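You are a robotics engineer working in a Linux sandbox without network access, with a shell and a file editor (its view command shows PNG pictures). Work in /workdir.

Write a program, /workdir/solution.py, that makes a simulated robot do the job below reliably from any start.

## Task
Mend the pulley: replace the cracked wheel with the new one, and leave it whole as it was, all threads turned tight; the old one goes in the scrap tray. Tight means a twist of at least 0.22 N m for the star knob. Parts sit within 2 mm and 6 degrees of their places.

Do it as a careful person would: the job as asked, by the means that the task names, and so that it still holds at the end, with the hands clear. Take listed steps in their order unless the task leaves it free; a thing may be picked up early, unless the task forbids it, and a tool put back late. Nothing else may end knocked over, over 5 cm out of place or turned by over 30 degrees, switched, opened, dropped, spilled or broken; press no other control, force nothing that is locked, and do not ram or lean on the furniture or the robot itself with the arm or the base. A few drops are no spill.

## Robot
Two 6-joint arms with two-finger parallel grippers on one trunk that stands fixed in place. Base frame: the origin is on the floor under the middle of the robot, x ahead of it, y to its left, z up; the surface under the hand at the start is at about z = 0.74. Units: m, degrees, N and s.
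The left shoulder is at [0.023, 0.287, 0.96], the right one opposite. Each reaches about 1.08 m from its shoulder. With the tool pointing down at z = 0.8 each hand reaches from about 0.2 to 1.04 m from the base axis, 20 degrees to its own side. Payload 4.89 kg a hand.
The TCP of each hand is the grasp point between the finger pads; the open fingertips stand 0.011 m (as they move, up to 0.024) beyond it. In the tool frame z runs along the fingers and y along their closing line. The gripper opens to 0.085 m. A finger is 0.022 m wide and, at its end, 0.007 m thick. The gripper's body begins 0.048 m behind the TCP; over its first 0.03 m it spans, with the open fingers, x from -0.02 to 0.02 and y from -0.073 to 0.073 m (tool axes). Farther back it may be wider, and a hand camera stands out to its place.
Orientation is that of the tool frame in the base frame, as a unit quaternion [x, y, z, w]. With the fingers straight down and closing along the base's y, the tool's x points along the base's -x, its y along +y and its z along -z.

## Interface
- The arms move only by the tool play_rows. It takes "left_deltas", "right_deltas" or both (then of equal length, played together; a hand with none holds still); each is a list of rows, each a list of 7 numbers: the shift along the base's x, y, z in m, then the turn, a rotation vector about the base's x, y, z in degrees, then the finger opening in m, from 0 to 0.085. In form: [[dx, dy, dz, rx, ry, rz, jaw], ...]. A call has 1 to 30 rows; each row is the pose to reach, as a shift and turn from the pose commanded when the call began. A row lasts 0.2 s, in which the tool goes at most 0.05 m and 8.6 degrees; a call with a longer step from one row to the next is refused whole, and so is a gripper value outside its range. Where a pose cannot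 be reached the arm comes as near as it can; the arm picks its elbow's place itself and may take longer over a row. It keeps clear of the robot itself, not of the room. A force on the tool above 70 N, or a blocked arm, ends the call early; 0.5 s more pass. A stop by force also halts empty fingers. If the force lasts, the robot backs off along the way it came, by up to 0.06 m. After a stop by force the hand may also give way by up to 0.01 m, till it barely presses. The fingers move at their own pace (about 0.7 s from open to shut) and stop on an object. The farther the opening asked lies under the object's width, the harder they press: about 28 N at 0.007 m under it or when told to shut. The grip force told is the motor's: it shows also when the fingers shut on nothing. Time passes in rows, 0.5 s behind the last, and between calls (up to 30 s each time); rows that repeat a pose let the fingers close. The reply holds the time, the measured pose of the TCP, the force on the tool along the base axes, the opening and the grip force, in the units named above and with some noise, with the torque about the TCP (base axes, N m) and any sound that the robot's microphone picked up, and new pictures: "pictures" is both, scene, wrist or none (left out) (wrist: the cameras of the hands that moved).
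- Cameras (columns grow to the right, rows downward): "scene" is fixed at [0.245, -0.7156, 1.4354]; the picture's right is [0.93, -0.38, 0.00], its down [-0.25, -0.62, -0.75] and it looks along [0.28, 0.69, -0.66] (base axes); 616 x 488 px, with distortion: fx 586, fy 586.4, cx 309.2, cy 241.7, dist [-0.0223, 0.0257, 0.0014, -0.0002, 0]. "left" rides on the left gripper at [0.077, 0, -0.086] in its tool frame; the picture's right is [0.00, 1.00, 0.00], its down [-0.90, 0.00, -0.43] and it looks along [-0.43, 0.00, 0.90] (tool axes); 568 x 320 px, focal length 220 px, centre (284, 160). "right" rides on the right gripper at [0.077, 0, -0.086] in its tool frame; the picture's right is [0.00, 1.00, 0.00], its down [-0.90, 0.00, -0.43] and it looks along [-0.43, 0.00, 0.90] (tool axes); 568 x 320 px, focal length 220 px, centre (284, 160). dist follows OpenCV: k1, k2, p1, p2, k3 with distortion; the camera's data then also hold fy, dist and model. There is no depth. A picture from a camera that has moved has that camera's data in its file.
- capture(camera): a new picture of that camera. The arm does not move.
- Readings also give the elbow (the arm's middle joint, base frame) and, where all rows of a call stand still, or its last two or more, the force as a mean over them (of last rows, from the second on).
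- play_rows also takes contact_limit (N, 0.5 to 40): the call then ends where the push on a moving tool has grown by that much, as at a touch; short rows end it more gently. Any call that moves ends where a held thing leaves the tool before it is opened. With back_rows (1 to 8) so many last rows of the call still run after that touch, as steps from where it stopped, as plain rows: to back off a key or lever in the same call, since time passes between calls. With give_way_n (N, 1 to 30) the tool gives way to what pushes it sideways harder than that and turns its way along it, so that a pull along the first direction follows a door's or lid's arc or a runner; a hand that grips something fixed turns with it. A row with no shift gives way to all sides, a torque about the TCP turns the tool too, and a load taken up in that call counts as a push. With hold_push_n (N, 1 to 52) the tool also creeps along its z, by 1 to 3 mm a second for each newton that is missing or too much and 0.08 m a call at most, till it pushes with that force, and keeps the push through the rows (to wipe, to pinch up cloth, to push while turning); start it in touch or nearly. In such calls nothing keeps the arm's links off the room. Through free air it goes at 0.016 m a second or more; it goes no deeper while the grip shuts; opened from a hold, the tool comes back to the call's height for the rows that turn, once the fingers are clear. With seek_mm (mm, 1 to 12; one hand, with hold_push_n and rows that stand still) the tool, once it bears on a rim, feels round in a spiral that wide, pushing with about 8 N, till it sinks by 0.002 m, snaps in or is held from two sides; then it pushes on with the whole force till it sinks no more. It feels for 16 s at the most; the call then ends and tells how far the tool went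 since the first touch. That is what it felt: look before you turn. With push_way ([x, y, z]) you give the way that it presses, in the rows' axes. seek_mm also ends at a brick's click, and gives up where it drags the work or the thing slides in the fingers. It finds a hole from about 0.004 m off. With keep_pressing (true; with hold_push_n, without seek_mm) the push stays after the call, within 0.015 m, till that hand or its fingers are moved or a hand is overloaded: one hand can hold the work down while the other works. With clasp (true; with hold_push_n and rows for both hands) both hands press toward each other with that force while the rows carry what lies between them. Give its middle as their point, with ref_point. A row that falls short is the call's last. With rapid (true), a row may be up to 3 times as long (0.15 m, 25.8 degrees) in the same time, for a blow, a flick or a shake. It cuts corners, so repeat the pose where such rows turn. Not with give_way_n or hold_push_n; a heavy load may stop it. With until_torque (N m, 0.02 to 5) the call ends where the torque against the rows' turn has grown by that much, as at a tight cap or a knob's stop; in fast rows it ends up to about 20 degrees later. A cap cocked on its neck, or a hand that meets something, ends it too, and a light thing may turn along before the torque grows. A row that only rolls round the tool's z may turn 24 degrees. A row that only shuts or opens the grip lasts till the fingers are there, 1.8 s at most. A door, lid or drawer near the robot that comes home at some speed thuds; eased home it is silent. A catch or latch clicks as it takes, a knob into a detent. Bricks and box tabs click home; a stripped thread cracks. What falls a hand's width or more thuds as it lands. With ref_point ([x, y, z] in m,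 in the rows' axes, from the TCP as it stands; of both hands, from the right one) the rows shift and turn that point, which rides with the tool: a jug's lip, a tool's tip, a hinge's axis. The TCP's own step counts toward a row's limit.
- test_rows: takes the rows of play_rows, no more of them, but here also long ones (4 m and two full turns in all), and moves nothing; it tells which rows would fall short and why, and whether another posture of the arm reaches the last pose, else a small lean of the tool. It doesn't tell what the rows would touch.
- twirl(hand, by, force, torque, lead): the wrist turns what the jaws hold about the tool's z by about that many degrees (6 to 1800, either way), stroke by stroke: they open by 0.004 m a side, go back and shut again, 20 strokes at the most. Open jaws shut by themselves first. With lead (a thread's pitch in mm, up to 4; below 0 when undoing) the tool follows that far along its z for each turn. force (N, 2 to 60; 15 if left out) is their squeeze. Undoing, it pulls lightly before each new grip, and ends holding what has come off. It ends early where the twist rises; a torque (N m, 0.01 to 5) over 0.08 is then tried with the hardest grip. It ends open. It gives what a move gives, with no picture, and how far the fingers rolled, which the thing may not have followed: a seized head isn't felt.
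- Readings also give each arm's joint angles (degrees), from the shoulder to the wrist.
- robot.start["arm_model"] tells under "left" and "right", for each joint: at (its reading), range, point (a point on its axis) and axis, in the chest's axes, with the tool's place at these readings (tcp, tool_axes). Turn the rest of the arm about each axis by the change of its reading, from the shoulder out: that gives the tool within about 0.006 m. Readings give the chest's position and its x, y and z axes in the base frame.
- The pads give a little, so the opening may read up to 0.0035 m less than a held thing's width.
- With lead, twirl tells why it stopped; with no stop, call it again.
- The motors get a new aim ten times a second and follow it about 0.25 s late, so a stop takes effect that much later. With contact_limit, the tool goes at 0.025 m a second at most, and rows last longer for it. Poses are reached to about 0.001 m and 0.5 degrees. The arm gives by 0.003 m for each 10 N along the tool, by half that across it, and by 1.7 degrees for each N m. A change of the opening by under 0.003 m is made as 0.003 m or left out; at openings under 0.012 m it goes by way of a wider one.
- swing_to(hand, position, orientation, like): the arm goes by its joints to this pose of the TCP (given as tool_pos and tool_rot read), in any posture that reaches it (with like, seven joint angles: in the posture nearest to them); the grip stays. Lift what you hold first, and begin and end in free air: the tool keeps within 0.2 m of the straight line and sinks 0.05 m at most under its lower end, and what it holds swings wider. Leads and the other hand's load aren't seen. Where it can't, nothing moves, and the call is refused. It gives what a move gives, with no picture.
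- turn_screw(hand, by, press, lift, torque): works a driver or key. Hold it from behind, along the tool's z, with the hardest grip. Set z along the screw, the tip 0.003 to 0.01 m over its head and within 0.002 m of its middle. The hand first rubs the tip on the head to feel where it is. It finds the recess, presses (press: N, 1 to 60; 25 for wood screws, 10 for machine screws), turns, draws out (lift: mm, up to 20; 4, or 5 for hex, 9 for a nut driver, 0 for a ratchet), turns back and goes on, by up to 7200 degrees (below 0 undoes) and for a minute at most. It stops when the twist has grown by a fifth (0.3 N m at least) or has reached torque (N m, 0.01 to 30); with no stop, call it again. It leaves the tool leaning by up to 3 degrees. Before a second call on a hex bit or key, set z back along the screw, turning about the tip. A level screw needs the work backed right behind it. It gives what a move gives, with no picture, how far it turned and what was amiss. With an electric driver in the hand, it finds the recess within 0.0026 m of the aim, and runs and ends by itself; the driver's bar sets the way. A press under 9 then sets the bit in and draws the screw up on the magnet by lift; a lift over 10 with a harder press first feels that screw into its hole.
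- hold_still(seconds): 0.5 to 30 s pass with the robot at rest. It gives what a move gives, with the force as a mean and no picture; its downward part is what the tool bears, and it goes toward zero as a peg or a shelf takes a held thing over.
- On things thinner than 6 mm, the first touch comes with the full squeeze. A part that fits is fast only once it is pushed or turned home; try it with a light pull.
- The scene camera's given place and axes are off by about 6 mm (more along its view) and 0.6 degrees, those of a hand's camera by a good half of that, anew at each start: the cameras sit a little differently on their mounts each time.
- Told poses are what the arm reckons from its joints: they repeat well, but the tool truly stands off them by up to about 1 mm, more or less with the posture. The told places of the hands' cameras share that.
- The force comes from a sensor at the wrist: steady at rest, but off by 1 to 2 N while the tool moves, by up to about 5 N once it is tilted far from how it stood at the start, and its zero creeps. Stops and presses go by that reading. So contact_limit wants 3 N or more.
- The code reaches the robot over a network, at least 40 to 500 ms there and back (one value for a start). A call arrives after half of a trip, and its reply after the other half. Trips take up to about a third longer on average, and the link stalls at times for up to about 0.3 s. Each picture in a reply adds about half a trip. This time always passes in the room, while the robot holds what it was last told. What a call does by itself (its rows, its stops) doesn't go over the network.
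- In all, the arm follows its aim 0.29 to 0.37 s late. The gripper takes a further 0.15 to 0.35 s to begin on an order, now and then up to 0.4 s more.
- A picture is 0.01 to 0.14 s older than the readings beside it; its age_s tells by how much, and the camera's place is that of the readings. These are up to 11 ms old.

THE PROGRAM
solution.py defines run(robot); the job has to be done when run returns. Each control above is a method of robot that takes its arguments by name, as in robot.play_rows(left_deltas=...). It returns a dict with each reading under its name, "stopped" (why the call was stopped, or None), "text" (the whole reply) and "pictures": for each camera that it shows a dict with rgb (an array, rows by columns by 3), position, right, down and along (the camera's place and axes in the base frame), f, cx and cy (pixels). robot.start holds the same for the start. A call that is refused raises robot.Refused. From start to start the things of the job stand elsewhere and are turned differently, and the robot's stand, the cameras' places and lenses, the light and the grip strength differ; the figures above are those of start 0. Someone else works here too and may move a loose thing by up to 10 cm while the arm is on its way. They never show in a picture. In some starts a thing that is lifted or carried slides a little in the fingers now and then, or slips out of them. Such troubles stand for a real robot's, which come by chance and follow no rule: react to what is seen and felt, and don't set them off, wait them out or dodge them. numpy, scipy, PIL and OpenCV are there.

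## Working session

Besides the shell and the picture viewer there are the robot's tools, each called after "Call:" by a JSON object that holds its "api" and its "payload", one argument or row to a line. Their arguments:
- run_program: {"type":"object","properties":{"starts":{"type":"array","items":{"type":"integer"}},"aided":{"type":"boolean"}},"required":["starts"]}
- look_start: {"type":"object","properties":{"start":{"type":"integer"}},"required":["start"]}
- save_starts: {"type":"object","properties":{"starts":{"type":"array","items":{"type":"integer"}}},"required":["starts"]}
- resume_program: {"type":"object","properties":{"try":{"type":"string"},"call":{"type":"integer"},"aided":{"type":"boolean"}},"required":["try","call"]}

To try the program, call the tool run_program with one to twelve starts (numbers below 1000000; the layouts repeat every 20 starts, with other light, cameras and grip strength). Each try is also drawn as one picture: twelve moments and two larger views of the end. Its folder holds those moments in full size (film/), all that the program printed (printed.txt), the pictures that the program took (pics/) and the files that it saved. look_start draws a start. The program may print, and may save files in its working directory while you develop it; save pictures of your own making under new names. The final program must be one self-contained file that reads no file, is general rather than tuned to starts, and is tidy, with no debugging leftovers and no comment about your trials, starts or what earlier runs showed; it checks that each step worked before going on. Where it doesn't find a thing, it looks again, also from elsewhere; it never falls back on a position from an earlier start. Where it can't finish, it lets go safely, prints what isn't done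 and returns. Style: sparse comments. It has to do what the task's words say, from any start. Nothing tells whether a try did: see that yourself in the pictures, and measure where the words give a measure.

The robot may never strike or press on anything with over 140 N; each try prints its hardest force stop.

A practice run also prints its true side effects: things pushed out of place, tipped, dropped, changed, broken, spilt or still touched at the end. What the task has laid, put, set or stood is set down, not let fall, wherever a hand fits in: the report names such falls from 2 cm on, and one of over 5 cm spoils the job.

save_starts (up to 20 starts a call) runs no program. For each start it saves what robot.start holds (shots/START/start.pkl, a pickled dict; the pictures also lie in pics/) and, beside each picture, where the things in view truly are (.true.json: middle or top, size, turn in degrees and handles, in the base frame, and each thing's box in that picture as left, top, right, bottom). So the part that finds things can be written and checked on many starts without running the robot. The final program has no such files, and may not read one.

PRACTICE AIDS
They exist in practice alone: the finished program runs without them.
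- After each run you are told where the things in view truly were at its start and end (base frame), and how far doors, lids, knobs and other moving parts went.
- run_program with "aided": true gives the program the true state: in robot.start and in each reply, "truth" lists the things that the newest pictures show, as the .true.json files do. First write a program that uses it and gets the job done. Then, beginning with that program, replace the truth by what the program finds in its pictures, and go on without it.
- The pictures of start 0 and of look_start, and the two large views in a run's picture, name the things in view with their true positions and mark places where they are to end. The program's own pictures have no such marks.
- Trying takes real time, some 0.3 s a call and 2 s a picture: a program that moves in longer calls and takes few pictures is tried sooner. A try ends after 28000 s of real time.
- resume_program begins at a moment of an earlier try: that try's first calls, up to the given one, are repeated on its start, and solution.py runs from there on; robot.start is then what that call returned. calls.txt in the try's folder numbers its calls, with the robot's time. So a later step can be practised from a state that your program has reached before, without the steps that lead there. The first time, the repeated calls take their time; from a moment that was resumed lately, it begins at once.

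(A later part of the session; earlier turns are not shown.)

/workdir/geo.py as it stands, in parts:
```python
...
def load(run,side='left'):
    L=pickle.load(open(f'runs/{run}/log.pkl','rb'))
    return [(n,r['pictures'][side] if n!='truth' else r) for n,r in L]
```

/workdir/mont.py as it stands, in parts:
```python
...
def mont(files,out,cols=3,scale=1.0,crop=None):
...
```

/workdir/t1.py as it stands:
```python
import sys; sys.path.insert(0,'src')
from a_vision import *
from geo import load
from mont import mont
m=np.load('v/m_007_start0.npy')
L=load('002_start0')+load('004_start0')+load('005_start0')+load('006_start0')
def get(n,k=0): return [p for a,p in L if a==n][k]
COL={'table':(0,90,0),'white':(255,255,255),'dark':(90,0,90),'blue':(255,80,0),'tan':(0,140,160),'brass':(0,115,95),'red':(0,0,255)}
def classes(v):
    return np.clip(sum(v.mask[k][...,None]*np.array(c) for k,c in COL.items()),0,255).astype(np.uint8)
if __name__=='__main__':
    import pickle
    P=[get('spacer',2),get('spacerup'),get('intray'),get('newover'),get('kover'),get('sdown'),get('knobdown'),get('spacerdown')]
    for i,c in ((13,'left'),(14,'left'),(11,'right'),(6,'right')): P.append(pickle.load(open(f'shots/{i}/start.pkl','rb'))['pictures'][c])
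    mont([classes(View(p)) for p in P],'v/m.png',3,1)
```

```bash
cd /workdir && ls && cat src/a_vision.py
```

```text
ba.py
base.txt
col.py
g2.py
geo.py
mont.py
pics
runs
shots
solution.py
src
start0
t1.py
t2.py
t3.py
v
"""Replace the cracked wheel of the pulley and put the old one in the scrap tray."""
from dataclasses import dataclass, field

import cv2
import numpy as np
from scipy.optimize import least_squares
from scipy.spatial.transform import Rotation as Rot

MM = 0.001
UP = np.array([0.0, 0.0, 1.0])
DOWN = Rot.from_quat([0, 1, 0, 0])


def turn(yaw):
    return Rot.from_euler('z', yaw, degrees=True)


def wrap(angle):
    return (angle + 180) % 360 - 180


@dataclass
class Pose:
    p: np.ndarray
    R: Rot = field(default_factory=Rot.identity)

    def __call__(self, points):
        return self.R.apply(points) + self.p

    def __mul__(self, other):
        return Pose(self(other.p), self.R * other.R)

    def inv(self):
        return Pose(-self.R.inv().apply(self.p), self.R.inv())

    @property
    def axis(self):
        return self.R.apply(UP)

    @property
    def tilt(self):
        return np.degrees(np.arccos(np.clip(self.axis[2], -1, 1)))

    @property
    def yaw(self):
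        x = self.R.apply([1, 0, 0])
        return np.degrees(np.arctan2(x[1], x[0]))


def pose_at(x, y, z, yaw=0.0):
    return Pose(np.array([x, y, z], float), turn(yaw))


# ---------------------------------------------------------------- the things

def ring(radius, z, x=0.0, y=0.0, lobes=0.0):
    a = np.radians(np.arange(0, 360, 7.5))
    r = radius + lobes * np.cos(6 * a)
    return np.c_[x + r * np.cos(a), y + r * np.sin(a), np.full(len(a), z)] * MM


@dataclass(eq=False)
class Part:
    """A part's frame has its origin in the foot of its bore and z along the bore."""
    name: str
    colour: str
    outline: np.ndarray
    height: float
    width: float = 0.0
    grip_z: float = 0.0
    seat_z: float = 0.0
    yaws: range = range(1)


WHEEL_OUTLINE = np.vstack([ring(27.7, 0.5), ring(27.7, 15.5)])
NEW_WHEEL = Part('new wheel', 'white', WHEEL_OUTLINE, 0.016, 0.056, 0.0220, 0.026)
OLD_WHEEL = Part('cracked wheel', 'tan', WHEEL_OUTLINE, 0.016, 0.056, 0.0220, 0.026)
SPACER = Part('spacer', 'brass', np.vstack([ring(11, 0.3), ring(11, 7.7)]), 0.008, 0.022, 0.0252, 0.042)
COVER = Part('cover', 'blue',
             np.vstack([ring(r, z, y=y) for r, y in ((29.3, 0), (13.2, -56)) for z in (0.5, 5.5)]
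                       + [ring(13.5, 16)]), 0.016, 0.028, 0.0312, 0.0503, range(0, 360, 15))
KNOB = Part('star knob', 'dark',
            np.vstack([ring(11, 0), ring(16.8, 11, lobes=1.1), ring(16.8, 17, lobes=1.1), ring(11, 21)]),
            0.021, 0.036, 0.0255, 0.0663, range(0, 60, 20))
TRAY = Part('scrap tray', 'red',
            np.vstack([ring(10, z, x, y) for z in (1, 29) for x in (-45, 45) for y in (-55, 55)]), 0.030,
            yaws=range(0, 180, 10))

# The board's frame has its origin on the table under the axle; the pin lies along -y.
BOARD = Part('pulley board', 'tan',
             np.array([[x, y, z] for x in (-0.05, 0.05) for y in (0.060, -0.135) for z in (0, 0.01)]), 0.010,
             yaws=range(0, 180, 10))
SCREWS = np.array([[x, y, 0.010] for x in (-0.04, 0.04) for y in (0.050, -0.125)])
STUD_TOP = 0.0776


# ------------------------------------------------------------------ pictures

def ramp(value, zero, one):
    return np.clip((value - zero) / (one - zero), 0, 1)


def sample(image, uv, how=cv2.INTER_LINEAR):
    uv = uv.astype(np.float32)
    return cv2.remap(image, uv[..., 0], uv[..., 1], how, borderMode=cv2.BORDER_REPLICATE)


class View:
    """A picture with its camera, and soft masks of the colours that matter."""

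    def __init__(self, picture, mount=np.zeros(6)):
        axes = np.array([picture['right'], picture['down'], picture['along']]).T
        self.told = Pose(np.array(picture['position'], float), Rot.from_matrix(axes))
        self.camera = self.mounted(mount)
        self.focal = np.array([picture['f'], picture.get('fy', picture['f'])])
        self.centre = np.array([picture['cx'], picture['cy']])
        self.k = np.array(picture.get('dist', [0, 0]))[:2]
        self.rgb = picture['rgb'].astype(np.float32)
        self.size = np.array(self.rgb.shape[1::-1])
        self.hidden = np.zeros(self.rgb.shape[:2], np.float32)

        log = np.log(cv2.GaussianBlur(self.rgb, (0, 0), 0.7) + 6)
        green = log[..., 1] - (log[..., 0] + log[..., 2]) / 2
        warm = log[..., 0] - log[..., 2]
        light = log.mean(axis=2)
        mat = (green > 0.12) & (green < 0.32) & (np.abs(warm) < 0.25) & (light > 3.9)
        if mat.mean() > 0.03:
            green += 0.2 - np.median(green[mat])
            warm -= np.median(warm[mat])
            light -= np.median(light[mat])
        else:
            light -= np.log(110)
        self.features = np.dstack([light, 3 * green, warm])
        plain = ramp(np.abs(warm), 0.35, 0.2)
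        grey = ramp(green, 0.13, 0.07) * plain
        self.mask = {
            'table': ramp(green, 0.07, 0.13) * plain * ramp(light, -1.25, -1.0),
            'white': grey * ramp(light, -0.35, -0.05),
            'dark': np.maximum(grey * ramp(light, -0.3, -0.55), ramp(light, -1.0, -1.25) * plain),
            'blue': ramp(warm, -0.3, -0.55),
            'tan': ramp(warm, 0.25, 0.45) * ramp(green, -0.2, -0.1),
            'brass': ramp(warm, 0.75, 1.05) * ramp(green, 0.0, 0.12),
            'red': ramp(warm, 0.3, 0.5) * ramp(green, -0.1, -0.25),
        }

    def mounted(self, mount):
        return self.told * Pose(mount[:3], Rot.from_rotvec(mount[3:]))

    def project(self, points, camera=None):
        q = (camera or self.camera).inv()(np.reshape(points, (-1, 3)))
        xy = q[:, :2] / np.maximum(q[:, 2:], 0.01)
        r2 = np.minimum((xy ** 2).sum(axis=1, keepdims=True), 1)
        uv = xy * (1 + self.k[0] * r2 + self.k[1] * r2 ** 2) * self.focal + self.centre
        return uv.reshape(*np.shape(points)[:-1], 2)

    def on_plane(self, uv, z):
        xy = (np.reshape(uv, (-1, 2)) - self.centre) / self.focal
        rays = self.camera.R.apply(np.c_[xy, np.ones(len(xy))])
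        return self.camera.p + rays * ((z - self.camera.p[2]) / np.minimum(rays[:, 2:], -0.01))

    def shows(self, uv):
        inside = ((uv > 1) & (uv < self.size - 2)).all(axis=-1)
        return inside & (sample(self.hidden, np.atleast_2d(uv)[None] if uv.ndim < 3 else uv)
                         .reshape(inside.shape) < 0.5)

    def silhouette(self, points):
        mask = np.zeros(self.rgb.shape[:2], np.float32)
        hull = cv2.convexHull(np.clip(self.project(points), -2000, 2000).round().astype(np.int32))
        return cv2.fillConvexPoly(mask, hull, 1.0)


def grid(centre, z, half, step):
    g = np.arange(-round(half / step), round(half / step) + 1) * step
    x, y = np.meshgrid(centre[0] + g, centre[1] + g, indexing='ij')
    return np.dstack([x, y, np.full(x.shape, z)])


def outline_samples(view, part, pose, count=72):
    """Points of the part on its outline as the view has it, and the outline's outward normals."""
    uv = view.project(pose(part.outline))
    order = cv2.convexHull(uv.astype(np.float32), returnPoints=False).ravel()
    order = np.r_[order, order[0]]
    sides = np.diff(uv[order], axis=0)
    lengths = np.linalg.norm(sides, axis=1) + 1e-9
    ends = np.r_[0, np.cumsum(lengths)]
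    at = (np.arange(count) + 0.5) / count * ends[-1]
    i = np.searchsorted(ends, at) - 1
    t = ((at - ends[i]) / lengths[i])[:, None]
    points = part.outline[order[i]] * (1 - t) + part.outline[order[i + 1]] * t
    normals = sides[i][:, ::-1] * [1, -1] / lengths[i][:, None]
    return points, normals


def find_edges(view, part, pose, reach):
    """Where the part's colour ends along each normal of its outline."""
    points, normals = outline_samples(view, part, pose)
    uv = view.project(pose(points))
    steps = np.arange(-reach - 2, reach + 2.25, 0.5)
    lines = uv[:, None] + normals[:, None] * steps[None, :, None]
    like = sample(view.mask[part.colour], lines)
    profile = sample(view.features, lines, cv2.INTER_CUBIC)
    slope = np.linalg.norm(profile[:, 5:-3] - profile[:, 3:-5], axis=2)
    score = slope * np.maximum(like[:, :-8] - like[:, 8:], 0)
    row, best = np.arange(len(uv)), score.argmax(axis=1)
    found = (like[row, best] - like[row, best + 8] > 0.3) & (slope[row, best] > 0.04)
    near = np.clip(best[:, None] + np.arange(-3, 4), 0, slope.shape[1] - 1)
    weight = slope[row[:, None], near] ** 4 + 1e-12
    offset = (steps[4:-4][near] * weight).sum(axis=1) / weight.sum(axis=1)
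    shown = view.shows(uv) & view.shows(uv + 2 * normals)
    use = found & shown
    return points[use], normals[use], (uv + normals * offset[:, None])[use], shown.sum()


def fit(views, part, guess, shift=(20, 20, 0.01), tilt=(0.01, 0.01, 30), frame=None, reaches=(8, 5, 3, 2, 2)):
    """Fit the part's outline to the pictures; shift (mm) and tilt (degrees) say how far off
    the guess may be along the frame's axes. Gives the pose and the share of the outline found."""
    frame = frame or Rot.identity()
    scale = np.r_[np.array(shift) * MM, np.radians(tilt)]

    def posed(x):
        step = x * scale
        return Pose(guess.p + frame.apply(step[:3]), Rot.from_rotvec(frame.apply(step[3:])) * guess.R)

    def misses(x):
        pose = posed(x)
        return np.concatenate([((view.project(pose(points)) - target) * normals).sum(axis=1)
                               for view, (points, normals, target, _) in zip(views, edges)])

    x = np.zeros(6)
    for reach in reaches:
        edges = [find_edges(view, part, posed(x), reach) for view in views]
        if sum(len(e[0]) for e in edges) < 8:
            return guess, 0.0
        for _ in range(3):
            miss = misses(x)
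            slope = np.array([(misses(x + d * 1e-3) - miss) / 1e-3 for d in np.eye(6)]).T
            weight = 1 / (1 + (miss / (0.25 * reach)) ** 2) / 0.7 ** 2
            x = x - np.linalg.solve(slope.T * weight @ slope + np.eye(6), slope.T @ (weight * miss) + x)
    shown = max(sum(e[3] for e in edges), 24 * len(views))
    return posed(x), (np.abs(misses(x)) < 1.0).sum() / shown


def tip_length(opening):
    """How far the fingertips stand beyond the TCP."""
    return np.interp(opening, [0.022, 0.036, 0.056, 0.070, 0.085], [0.0240, 0.0229, 0.0198, 0.0161, 0.0109])


def hide_fingers(view, tool, opening):
    half, tip = opening / 2, tip_length(opening)
    for side in (-1, 1):
        pad = [(0.0125, half - 0.001, tip + 0.001), (0.0125, half + 0.009, tip + 0.001),
               (0.0125, half - 0.001, tip - 0.040), (0.0125, half + 0.016, tip - 0.040)]
        link = [(0.016, half, tip - 0.036), (0.021, half + 0.026, tip - 0.036),
                (0.021, 0.012, -0.07), (0.021, 0.078, -0.05), (0.021, 0.078, -0.07)]
        for shape in (pad, link):
            corners = [[s * x, side * y, z] for x, y, z in shape for s in (-1, 1)]
            view.hidden = np.maximum(view.hidden, view.silhouette(tool(corners)))
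    view.hidden[-25:] = 1


def footprint(points, step, margin, half):
    """The points' outline from above, widened by margin, as a mask round the origin."""
    n = round(half / step)
    cells = cv2.convexHull((points[:, 1::-1] / step * 16 + 16 * n).round().astype(np.int32))
    mask = cv2.fillConvexPoly(np.zeros((2 * n + 1,) * 2, np.uint8), cells, 1, shift=4)
    return (cv2.distanceTransform(1 - mask, cv2.DIST_L2, 5) * step <= margin).astype(np.float32)


def candidates(view, part, centre, z, half):
    """Patches of the part's colour and shape near centre, as poses, the likeliest first."""
    size = np.linalg.norm(part.outline[:, :2], axis=1).max()
    step = float(np.clip(size / 12, 0.0015, 0.004))
    places = grid(centre, z + 0.6 * part.height, half + size + 0.02, step)
    uv = view.project(places)
    shown = view.shows(uv).astype(np.float32)
    like = sample(view.mask[part.colour], uv) * shown
    paper = sample(1 - view.mask['table'], uv) * shown
    best, best_yaw = np.zeros(shown.shape), np.zeros(shown.shape)

    def mean(image, kernel):
        seen = np.maximum(cv2.filter2D(shown, -1, kernel), 0.7 * kernel.sum())
        return cv2.filter2D(image, -1, kernel) / seen

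    for yaw in part.yaws:
        body, near, far = (footprint(turn(yaw).apply(part.outline), step, m, size + 0.016)
                           for m in (0, 0.004, 0.014))
        score = mean(like, body) - mean(like, far - near) - 0.3 * mean(paper, far - near)
        best_yaw[score > best] = yaw
        best = np.maximum(best, score)
    span = np.ones((2 * int(0.5 * size / step) + 1,) * 2, np.uint8)
    peaks = np.argwhere((best >= cv2.dilate(best, span)) & (best > 0.25))
    peaks = sorted(map(tuple, peaks), key=lambda ij: -best[ij])[:5]
    return [pose_at(*places[ij][:2], z, best_yaw[ij]) for ij in peaks]


def share_around(view, part, pose, colour):
    """How much of what borders on the part has this colour."""
    points, normals = outline_samples(view, part, pose)
    uv = view.project(pose(points))
    uv = uv + normals * max(4, 0.1 * np.ptp(uv, axis=0).min())
    shown = view.shows(uv)
    return (sample(view.mask[colour], uv[None])[0] * shown).sum() / max(shown.sum(), 20)


def fit_lying(view, part, guess, reaches=(8, 5, 3, 2, 2)):
    turns = [turn(yaw) for yaw in (part.yaws if part is KNOB else [0])]
    spin = 30 if len(part.yaws) > 1 else 0.01
    return max((fit([view], part, Pose(guess.p, t * guess.R), tilt=(0.01, 0.01, spin), reaches=reaches)
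                for t in turns), key=lambda result: result[1])


def find_screw(view, place, search):
    """The pixel of the grey screw head nearest to place on the wooden board, or None."""
    step, n = 0.0003, 23
    places = grid(place, place[2], search + n * step, step)
    uv = view.project(places)
    rgb = sample(view.rgb, uv, cv2.INTER_CUBIC) + 5
    greyness = (rgb[..., 2] - rgb[..., 0]) / (rgb[..., 2] + rgb[..., 0])
    radius = np.linalg.norm(grid((0, 0), 0, n * step, step), axis=2)
    disc = 1 / (1 + np.exp((radius - 0.0038) / 0.0005))
    match = cv2.matchTemplate(greyness, disc.astype(np.float32), cv2.TM_CCOEFF_NORMED)
    i, j = np.unravel_index(match.argmax(), match.shape)
    if match[i, j] < 0.8 or not (0 < i < len(match) - 1 and 0 < j < len(match) - 1):
        return None
    if not view.shows(uv[i:i + 2 * n + 1, j:j + 2 * n + 1]).all():
        return None
    shift = [(a - c) / (a - 2 * b + c) / 2 for a, b, c in (match[i - 1:i + 2, j], match[i, j - 1:j + 2])]
    return view.project(places[i + n, j + n] + np.r_[shift, 0] * step)


def adjust(views, board, mount, z_error, search):
    """Solve for the camera's place on its mount and the board's pose from the screws in the pictures.
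    Gives both and the number of sightings that agree with them."""
    seen = []
    for view in views:
        view.camera = view.mounted(mount)
        for screw in SCREWS:
            uv = find_screw(view, board(screw), search)
            if uv is not None:
                seen.append((view, screw, uv))
    if len(seen) < 3:
        return board, mount, 0
    scale = np.r_[[0.005] * 3, [0.008] * 3, 0.03, 0.03, z_error, 10]

    def solved(x):
        x = x * scale
        return pose_at(*(board.p + x[6:9]), board.yaw + x[9]), x[:6]

    def misses(x):
        pose, trial = solved(x)
        return np.array([view.project(pose(screw), view.mounted(trial)) - uv for view, screw, uv in seen])

    x = np.r_[mount / scale[:6], np.zeros(4)]
    x = least_squares(lambda x: np.r_[misses(x).ravel() / 0.3, x], x, loss='soft_l1', f_scale=2).x
    return *solved(x), int((np.linalg.norm(misses(x), axis=1) < 0.8).sum())
```

```bash
cd /workdir && cat base.txt && cat geo.py && cat t3.py && cat ba.py && cat t2.py && ls runs
```

```text
import numpy as np, pickle, time
from scipy.spatial.transform import Rotation as Rot
DOWN = Rot.from_quat([0,1,0,0])
def ori(yaw=0, pitch=0):
    return Rot.from_euler('z',yaw,degrees=True)*Rot.from_euler('y',pitch,degrees=True)*DOWN
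class Arm:
    def __init__(s, robot, side):
        s.r=robot; s.side=side; s.last=robot.start; s.jaw=min(0.085,robot.start[side+'_opening']); s.log=[]
    def pos(s): return np.array(s.last[s.side+'_tool_pos'])
    def rot(s): return Rot.from_quat(s.last[s.side+'_tool_rot'])
    def show(s,tag):
        l=s.last; k=s.side
        print(tag,'t',l['time'],'p',l[k+'_tool_pos'],'e',np.round((s.rot()*DOWN.inv()).as_rotvec(degrees=True),2),'F',l[k+'_contact_force'],'T',l[k+'_wrist_torque'],'o',l[k+'_opening'],'g',l[k+'_grasp_force'],'stop',l['stopped'])
    def go(s,p=None,R=None,jaw=None,step=0.04,hold=0,**kw):
        d=np.zeros(3) if p is None else np.array(p)-s.pos()
        rv=np.zeros(3) if R is None else (R*s.rot().inv()).as_rotvec(degrees=True)
        if jaw is not None: s.jaw=jaw
        n=int(max(1,np.ceil(np.linalg.norm(d)/step),np.ceil(np.linalg.norm(rv)/8)))
        rows=[[*(d*i/n),*(rv*i/n),s.jaw] for i in range(1,n+1)]
        rows+=[rows[-1]]*hold
        s.last=s.r.play_rows(**{s.side+'_deltas':[[float(x) for x in r] for r in rows]},**kw)
        s.show('go'); return s.last
    def snap(s,name):
        r=s.r.capture(camera=s.side)
        s.log.append((name,r))
        return r
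    def save(s,f='log.pkl'):
        pickle.dump(s.log,open(f,'wb'))
def tr(r):
    for t in r.get('truth',[]):
        if t['name'] not in('leaflet','scrap','scrap tray'): print('   ',t['name'],t['centre'],t['size'],t['yaw'],t['tilt'],t['foot_top_z'])
def quiet(): Arm.show=lambda s,t: None
def st(a): 
    l=a.last; return f"p {np.round((a.pos()-C)*1000,1).tolist()} F {l['left_contact_force']} t {l['time']} {(l['stopped'] or '')[17:75]}"
C=np.array([0.636,0.0097,0])
def trial(robot,yaw,ztop,zlow,offs):
    quiet(); a=Arm(robot,'left'); a.jaw=0
    for off in offs:
        a.go(C+[off[0]/1e3,off[1]/1e3,ztop],ori(yaw),hold=1)
        a.go(C+[off[0]/1e3,off[1]/1e3,zlow],ori(yaw),contact_limit=5); print(off,st(a))
        for k in range(2):
            if a.pos()[2]<zlow+0.0045: break
            a.last=robot.play_rows(left_deltas=[[0,0,0,0,0,0,0]]*3,hold_push_n=6,seek_mm=3); print('   seek',st(a))
        a.go(a.pos()*[1,1,0]+[0,0,ztop],step=0.006)
import pickle,numpy as np,cv2
from scipy.spatial.transform import Rotation as Rot
from scipy.optimize import least_squares
def cam(p,m=np.zeros(6)):
    R=np.array([p['right'],p['down'],p['along']]).T
    u,_,vt=np.linalg.svd(R); R=u@vt
    return np.array(p['position'])+R@m[:3], R@Rot.from_rotvec(m[3:6]).as_matrix()
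def proj(p,P,m=np.zeros(6)):
    c,R=cam(p,m); q=(np.atleast_2d(P)-c)@R
    return q[:,:2]/q[:,2:]*p['f']+[p['cx'],p['cy']]
def ortho(p,c,z,half=0.12,res=0.0003,m=np.zeros(6)):
    g=np.arange(-half,half,res); X,Y=np.meshgrid(g,g,indexing='ij')
    P=np.stack([c[0]+X,c[1]+Y,X*0+z],-1).reshape(-1,3)
    uv=proj(p,P,m).reshape(len(g),len(g),2).astype(np.float32)
    return cv2.remap(p['rgb'],uv[...,0],uv[...,1],cv2.INTER_CUBIC)
def load(run,side='left'):
    L=pickle.load(open(f'runs/{run}/log.pkl','rb'))
    return [(n,r['pictures'][side] if n!='truth' else r) for n,r in L]
from t2 import *
import pickle,json,time,glob
for i in range(20):
    s=pickle.load(open(f'shots/{i}/start.pkl','rb'))
    T={}
    for f in glob.glob(f'shots/{i}/pics/*.true.json'):
        for t in json.load(open(f))['things']: T[t['name']]=t
    out=[]
    for c in('left','right','scene'):
        v=View(s['pictures'][c])
        if c!='scene': hide_fingers(v,Pose(np.array(s[c+'_tool_pos']),Rot.from_quat(s[c+'_tool_rot'])),0.085)
        for part,name in((BOARD,'star knob'),(NEW_WHEEL,'new wheel'),(TRAY,'scrap tray'),(KNOB,0),(SPACER,0),(OLD_WHEEL,0),(COVER,0)):
            t0=time.time()
            for g in candidates(v,part,(0.7,0.05),0.74,0.45):
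                p,q=fit_lying(v,part,g); ar=share_around(v,part,p,'table')
                if q<0.4 or ar<0.4: continue
                if name in T:
                    ref=np.array(T[name]['centre'][:2])-([0,0.0375] if part is BOARD else 0)
                    e=np.linalg.norm(p([0,-0.0375*(part is BOARD),0])[:2]-ref)*1000
                else: e=999
                out.append(f"{c[0]}:{part.name.split()[-1][:2]}{'' if name else '!'} {e:.0f} q{q:.1f} a{ar:.1f}")
    print(i,' | '.join(out))
print(time.time()-t0)
from geo import *
def patch(p,P,half,res,m):
    g=np.arange(-half,half+1e-9,res); X,Y=np.meshgrid(g,g,indexing='ij')
    Q=np.stack([P[0]+X,P[1]+Y,X*0+P[2]],-1).reshape(-1,3)
    uv=proj(p,Q,m).reshape(len(g),len(g),2).astype(np.float32)
    if uv.min()<1 or uv[...,0].max()>566 or uv[...,1].max()>318: return None,X,Y
    return cv2.remap(p['rgb'].astype(np.float32),uv[...,0],uv[...,1],cv2.INTER_CUBIC),X,Y
def spot(p,P,kind,m,search):
    res=0.00025; r=0.0038 if kind=='screw' else 0.0032
    im,X,Y=patch(p,P,search+0.007,res,m)
    if im is None: return None
    im=im+5
    s=-(im[...,0]-im[...,2])/(im[...,0]+im[...,2]) if kind=='screw' else im[...,0]/100
    n=int(0.007/res); g=np.arange(-n,n+1)*res; d=np.hypot(*np.meshgrid(g,g))
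    t=(1/(1+np.exp((d-r)/0.0005))).astype(np.float32); mask=(d<0.007).astype(np.float32)
    t=(t-t[mask>0].mean())*mask
    c=cv2.matchTemplate(s.astype(np.float32),t,cv2.TM_CCOEFF_NORMED)
    i,j=np.unravel_index(c.argmax(),c.shape)
    if not(0<i<c.shape[0]-1 and 0<j<c.shape[1]-1) or c[i,j]<0.8: return None
    di=.5*(c[i-1,j]-c[i+1,j])/(c[i-1,j]-2*c[i,j]+c[i+1,j]); dj=.5*(c[i,j-1]-c[i,j+1])/(c[i,j-1]-2*c[i,j]+c[i,j+1])
    return proj(p,[P[0]+X[i+n,0]+di*res,P[1]+Y[0,j+n]+dj*res,P[2]],m)[0],c[i,j]
if __name__=='__main__':
  G0=np.array([[-.04,.052,.01],[.04,.052,.01],[.04,-.124,.01],[-.04,-.124,.01],[0,-.057,.058]])
  for run in ['007_start0','007_start3','007_start9','007_start13','007_start18','007_start19']:
    L=load(run); c=np.array(L[0][1]['star knob']['centre']); c[2]=.74
    V=[p for n,p in L[1:]]
    m=np.zeros(6); G=G0+c
    for it,search in enumerate((0.007,0.002,0.002)):
        obs=[]
        for vi,p in enumerate(V):
            for k in range(5):
                o=spot(p,G[k],'screw' if k<4 else 'pin',m,search)
                if o is not None: obs.append((vi,k,o[0]))
        def res(x):
            m=x[:6]; G=x[6:].reshape(5,3)
            return np.concatenate([proj(V[v],G[k],m)[0]-uv for v,k,uv in obs]+[[(G[:4,2].mean()-.75)*1e5]])
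        r=least_squares(res,np.r_[m,G.ravel()],loss='soft_l1',f_scale=0.3,x_scale=0.001); m=r.x[:6]; G=r.x[6:].reshape(5,3)
    print(run,len(obs),'rms',np.sqrt(np.mean(r.fun**2)).round(3),'m',(m[:3]*1000).round(2),np.degrees(m[3:]).round(2))
    print('   ',((G-c)*1000).round(2).tolist())
    np.save(f'v/m_{run}.npy',m)
from t1 import *
CAM=Pose(np.array([0.0767,0,-0.086]),Rot.from_matrix(np.array([[0,1,0],[-.9022,0,-.4312],[-.4312,0,.9022]]).T))
def mk(p,op):
    v=View(p,m); tool=v.told*CAM.inv(); hide_fingers(v,tool,op); return v,tool
def draw(v,part,pose,sc=4,half=60):
    c=v.project(pose(part.outline)).mean(0).round().astype(int)
    M=np.array([[sc,0,-(c[0]-half)*sc],[0,sc,-(c[1]-half)*sc]],float)
    src=v.rgb[:,:,::-1].copy(); src[...,2]+=25*v.hidden
    im=np.clip(cv2.warpAffine(src,M,(2*half*sc,)*2,flags=cv2.INTER_CUBIC)*1.3,0,255).astype(np.uint8)
    pts,_=outline_samples(v,part,pose,150)
    for u in v.project(pose(pts)): cv2.circle(im,tuple((M[:,:2]@u+M[:,2]).round().astype(int)),0,(0,255,255),-1)
    for u in find_edges(v,part,pose,2)[2]: cv2.circle(im,tuple((M[:,:2]@u+M[:,2]).round().astype(int)),1,(0,0,255),-1)
    return im
if __name__=='__main__':
    ims=[]
    for part,xy,lst in [(NEW_WHEEL,(.515,.157),[('new',0,.085),('new',1,.075),('new',2,.075),('spacer',2,.085)]),
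        (SPACER,(.636,.16),[('spacertable',0,.04),('s',0,.04),('s',1,.04),('old',1,.075),('spacerdown',0,.022)]),
        (COVER,(.516,.04),[('covertable',0,.05),('c',0,.045),('c',1,.045),('bare',2,.085),('coverdown',0,.028)]),
        (KNOB,(.5165,-.0695),[('knobtable',0,.06),('k',0,.055),('k',1,.055),('bare',2,.085),('old',1,.075),('knobdown',0,.036)])]:
        for n,k,op in lst:
            v,tool=mk(get(n,k),op); g=pose_at(xy[0]+.002,xy[1]-.001,.74)
            t0=__import__('time').time()
            pose,q=fit([v],part,g)
            t0=__import__('time').time()-t0
            p2,q2=fit([v],part,pose,shift=(20,20,20))
            print(part.name,n,((pose.p-[*xy,.74])*1000).round(2),round(pose.yaw,1),round(q,2),'free z',((p2.p-[*xy,.74])*1000).round(2),round(q2,2),round(t0,2))
            if k==1 or part is KNOB or 'down' in n: ims.append(draw(v,part,pose))
    mont(ims,'v/m.png',4,1)
002_start0
003_start0
004_start0
005_start0
006_start0
007_start0
007_start13
007_start18
007_start19
007_start3
007_start9
008_start0
009_start0
010_start0
011_start0
012_start0
013_start0
```

```bash
cd /workdir && cat t1.py && cat mont.py && cat runs/005_start0/calls.txt | head -150 | cut -c1-200 | tail -70; cat shots/0/pics/*scene*.true.json | head -80
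```

```text
import sys; sys.path.insert(0,'src')
from a_vision import *
from geo import load
from mont import mont
m=np.load('v/m_007_start0.npy')
L=load('002_start0')+load('004_start0')+load('005_start0')+load('006_start0')
def get(n,k=0): return [p for a,p in L if a==n][k]
COL={'table':(0,90,0),'white':(255,255,255),'dark':(90,0,90),'blue':(255,80,0),'tan':(0,140,160),'brass':(0,115,95),'red':(0,0,255)}
def classes(v):
    return np.clip(sum(v.mask[k][...,None]*np.array(c) for k,c in COL.items()),0,255).astype(np.uint8)
if __name__=='__main__':
    import pickle
    P=[get('spacer',2),get('spacerup'),get('intray'),get('newover'),get('kover'),get('sdown'),get('knobdown'),get('spacerdown')]
    for i,c in ((13,'left'),(14,'left'),(11,'right'),(6,'right')): P.append(pickle.load(open(f'shots/{i}/start.pkl','rb'))['pictures'][c])
    mont([classes(View(p)) for p in P],'v/m.png',3,1)
import sys,cv2,numpy as np
def mont(files,out,cols=3,scale=1.0,crop=None):
    ims=[]
    for f in files:
        im=cv2.imread(f) if isinstance(f,str) else f
        if crop: im=im[crop[1]:crop[3],crop[0]:crop[2]]
        im=cv2.resize(im,None,fx=scale,fy=scale,interpolation=cv2.INTER_CUBIC)
        if isinstance(f,str): cv2.putText(im,f.split('/')[-1][:-4],(4,14),0,0.5,(0,255,255),1)
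        ims.append(im)
    h=max(i.shape[0] for i in ims); w=max(i.shape[1] for i in ims)
    ims=[cv2.copyMakeBorder(i,0,h-i.shape[0],0,w-i.shape[1],0) for i in ims]
    while len(ims)%cols: ims.append(ims[0]*0)
    cv2.imwrite(out,np.vstack([np.hstack(ims[j:j+cols]) for j in range(0,len(ims),cols)]))
if __name__=='__main__':
    crop=None if sys.argv[3]=='-' else [int(x) for x in sys.argv[3].split(',')]
    mont(sys.argv[4:],'v/m.png',int(sys.argv[1]),float(sys.argv[2]),crop)
67 272.1 s play_rows
68 273.7 s play_rows
69 275.5 s play_rows
70 277.1 s play_rows
71 278.8 s play_rows
72 280.4 s play_rows
73 281.9 s play_rows
74 283.5 s play_rows
75 285.1 s play_rows
76 286.6 s play_rows
77 288.2 s play_rows
78 289.6 s play_rows
79 291.1 s play_rows
80 293.4 s play_rows
81 294.8 s play_rows
82 297.7 s play_rows
83 297.8 s capture
84 298.9 s play_rows
85 300.6 s play_rows
86 300.8 s capture
87 303.8 s play_rows
88 303.9 s capture
89 305.7 s play_rows
90 305.8 s capture
91 307.3 s play_rows
92 308.8 s play_rows
93 308.9 s capture
94 310.8 s play_rows
95 311.9 s play_rows
96 312.1 s capture
97 313.3 s play_rows
98 314.9 s play_rows
99 315.0 s capture
100 318.2 s play_rows
101 318.3 s capture
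102 321.8 s play_rows
103 321.9 s capture
104 323.7 s play_rows
105 323.9 s capture
106 327.5 s play_rows
107 327.6 s capture
108 330.2 s play_rows
109 330.4 s capture
110 331.6 s play_rows
111 333.4 s play_rows
112 333.5 s capture
113 335.6 s play_rows
114 337.0 s play_rows
115 337.1 s capture
116 339.5 s play_rows
117 339.7 s capture
118 340.9 s play_rows
119 341.1 s capture
120 342.5 s play_rows
121 342.6 s capture
122 344.3 s play_rows
123 344.4 s capture
124 346.1 s play_rows
125 349.3 s play_rows
126 349.4 s capture
127 351.3 s play_rows
128 351.4 s capture
129 353.8 s play_rows
130 353.9 s capture
131 355.9 s play_rows
132 356.1 s capture
133 357.5 s play_rows
134 357.6 s capture
135 359.5 s play_rows
136 359.6 s capture
{"time_s": 0.0, "things": [{"name": "new wheel", "centre": [0.515, 0.157, 0.748], "size": [0.056, 0.056, 0.016], "yaw": 61.0, "tilt": 0, "foot_top_z": [0.74, 0.756], "box": [261, 184, 290, 207]}, {"name": "pulley cover", "centre": [0.636, -0.011, 0.798], "size": [0.099, 0.059, 0.016], "yaw": -90.0, "tilt": 0, "foot_top_z": [0.79, 0.807], "box": [350, 196, 389, 231]}, {"name": "star knob", "centre": [0.636, 0.01, 0.817], "size": [0.036, 0.036, 0.021], "yaw": -90.0, "tilt": 0, "foot_top_z": [0.806, 0.827], "box": [358, 185, 378, 203]}, {"name": "cracked wheel", "centre": [0.636, 0.01, 0.774], "size": [0.056, 0.056, 0.016], "yaw": -90.0, "tilt": 0, "foot_top_z": [0.766, 0.782], "box": [350, 211, 371, 228]}, {"name": "scrap", "top": [0.556, -0.292, 0.744], "size": [0.124, 0.104], "yaw": -69.0}, {"name": "scrap tray", "centre": [0.556, -0.292, 0.755], "size": [0.13, 0.11, 0.03], "yaw": -69.0, "tilt": 0, "foot_top_z": [0.74, 0.77], "box": [349, 314, 467, 419]}, {"name": "leaflet", "centre": [0.837, 0.041, 0.873], "size": [0.42, 0.193, 0.265], "yaw": -92.0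, "tilt": 0, "foot_top_z": [0.74, 1.005], "box": [363, 44, 562, 278]}]}
```

View /workdir/start0/pics/000_scene.png

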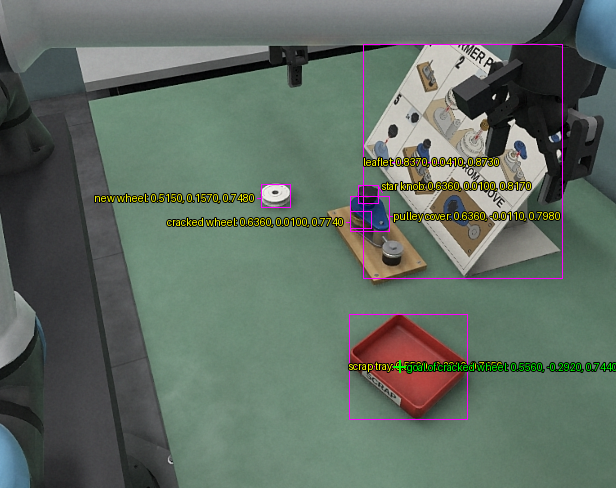

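View /workdir/start0/pics/000_left.png

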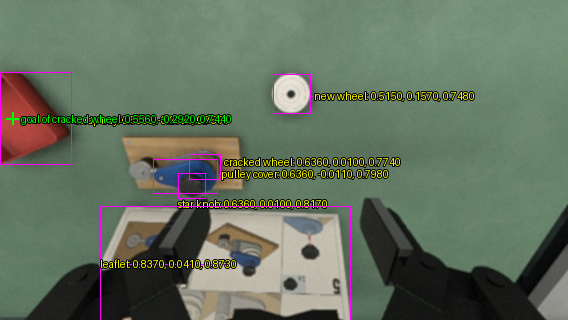

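```bash
cd /workdir && python3 -c "
from t1 import *
import cv2
print([a for a,p in L])
names=[('knobdown',0),('bare',2),('spacer',2),('newover',0),('kover',0),('intray',0)]
mont([get(n,k)['rgb'][:,:,::-1].copy() for n,k in names],'v/m.png',2,1.3)
"
```

```text
['a', 'b', 'c', 'd', 'e', 'f', 'g', 'h', 'knobheld', 'knobheld2', 'knobdown', 'knobtable', 'cover', 'cover', 'cover', 'covertouch', 'covergrip', 'coverup', 'coverheld', 'coverdown', 'covertable', 'spacer', 'spacer', 'spacer', 'spacertouch', 'spacergrip', 'spacerup', 'spacerheld', 'spacerdown', 'spacertable', 'old', 'old', 'oldat', 'oldgrip', 'oldup', 'overtray', 'intray', 'tray', 'bare', 'bare', 'bare', 'bare', 'new', 'new', 'new', 'newgrip', 'newup', 'newover', 'newdown', 'newon', 's', 's', 'sheld', 'sover', 'sdown', 'son', 'c', 'c', 'cheld', 'cover', 'cdown', 'con', 'k', 'k', 'kheld', 'kover', 'kdown', 'h', 'h', 'h']
```

View /workdir/v/m.png

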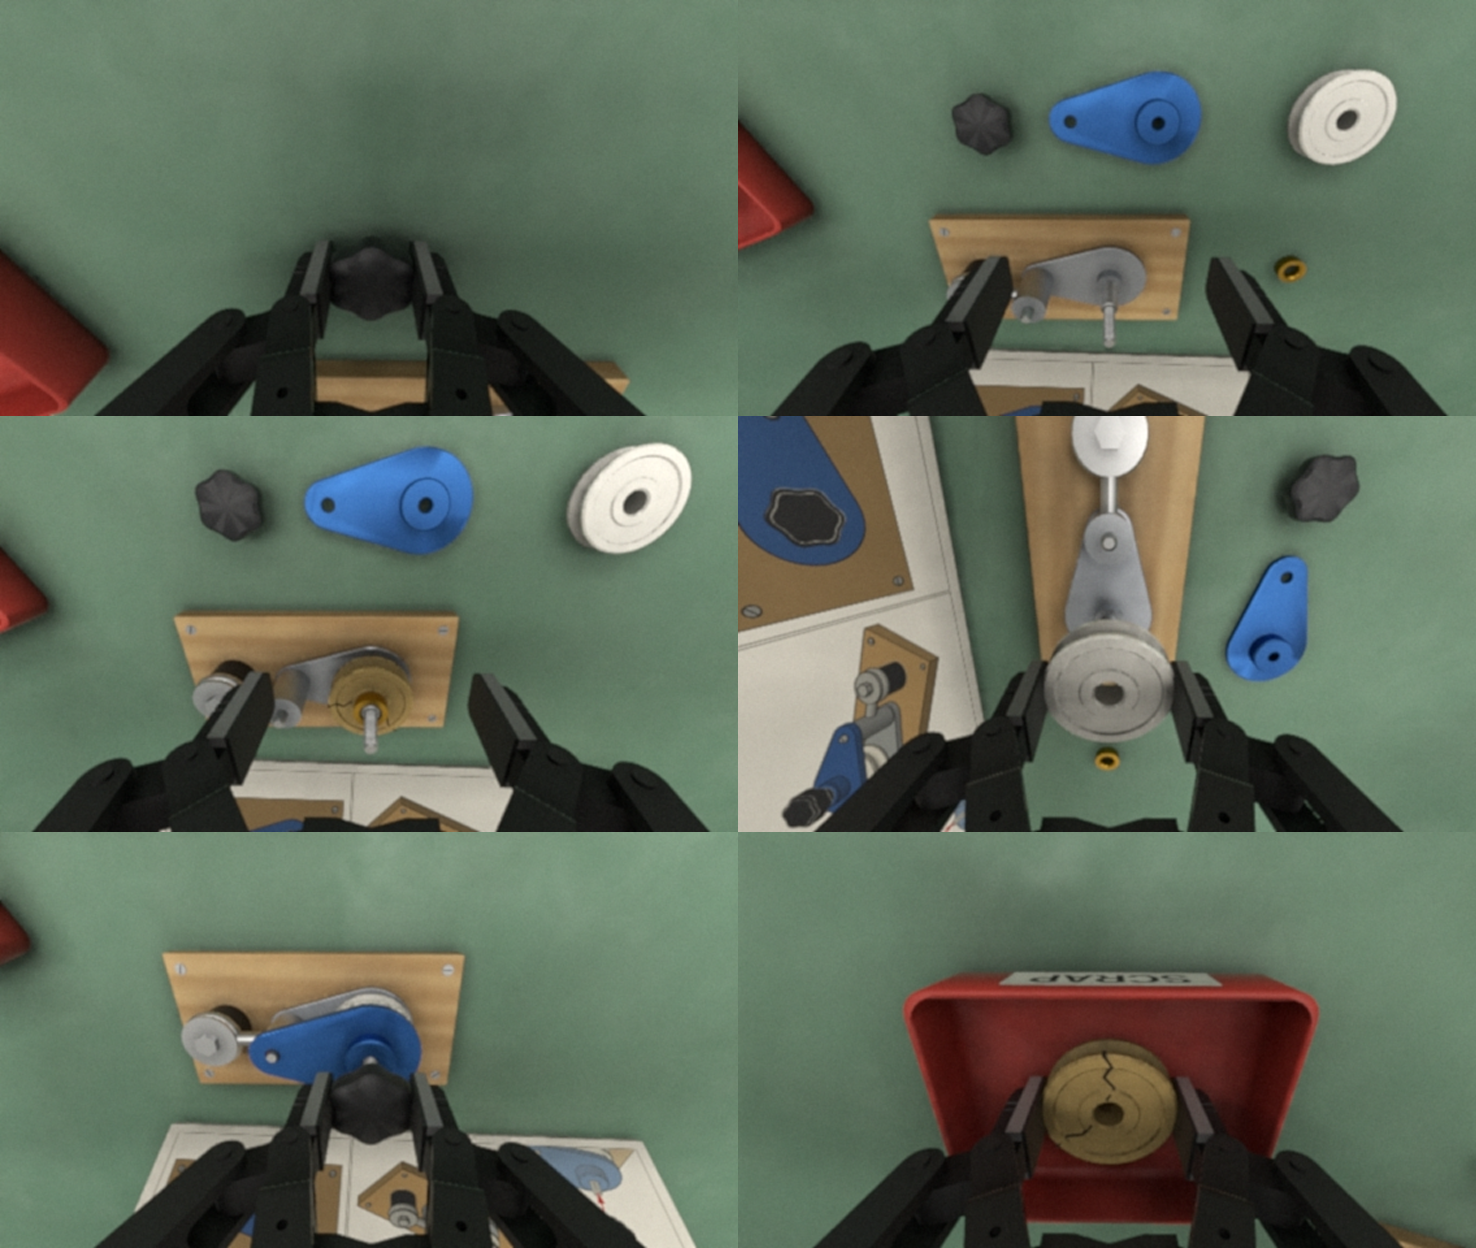

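```bash
cd /workdir && python3 -c "
import json,glob,pickle,numpy as np
for i in range(20):
    T={}
    for f in glob.glob(f'shots/{i}/pics/*.true.json'):
        for t in json.load(open(f))['things']: T[t['name']]=t
    s=pickle.load(open(f'shots/{i}/start.pkl','rb'))
    a=np.array(T['star knob']['centre'][:2])
    r=lambda n: np.round((np.array(T[n]['centre'][:2])-a)*1000).astype(int).tolist() if n in T else None
    tr=np.array(T['scrap tray']['centre'][:2])
    print(i,a,'new',r('new wheel'),'tray',r('scrap tray'),T['scrap tray']['yaw'],'reach',np.hypot(*(tr-[.06,.42])).round(2),'leaf',r('leaflet'),T['leaflet']['yaw'],'L',s['left_tool_pos'],'R',s['right_tool_pos'])
print(s['arm_model']['left'])
"; ls runs/005_start0/pics | head -5; cat runs/005_start0/pics/$(ls runs/005_start0/pics | head -1)
```

```text
0 [0.636 0.01 ] new [-121, 147] tray [-80, -302] -69.0 reach 0.87 leaf [201, 31] -92.0 L [0.5405, 0.1487, 1.0087] R [0.6399, -0.3167, 1.0812]
1 [0.636 0.01 ] new [107, 220] tray [-31, -292] -104.0 reach 0.89 leaf [244, -132] -97.0 L [0.5554, 0.2695, 1.0194] R [0.6298, -0.2849, 1.0669]
078_left.json
078_left.png
099_left.json
099_left.png
102_left.json
{"position": [0.5085, 0.0099, 0.9259], "right": [0.0026, 1.0, 0.0011], "down": [0.9013, -0.0028, 0.4332], "along": [0.4332, -0.0001, -0.9013], "f": 219.8, "cx": 284.0, "cy": 160.0, "age_s": 0.043}Traceback (most recent call last):
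  File "<string>", line 10, in <module>
    tr=np.array(T['scrap tray']['centre'][:2])
                ~^^^^^^^^^^^^^^
KeyError: 'scrap tray'
```

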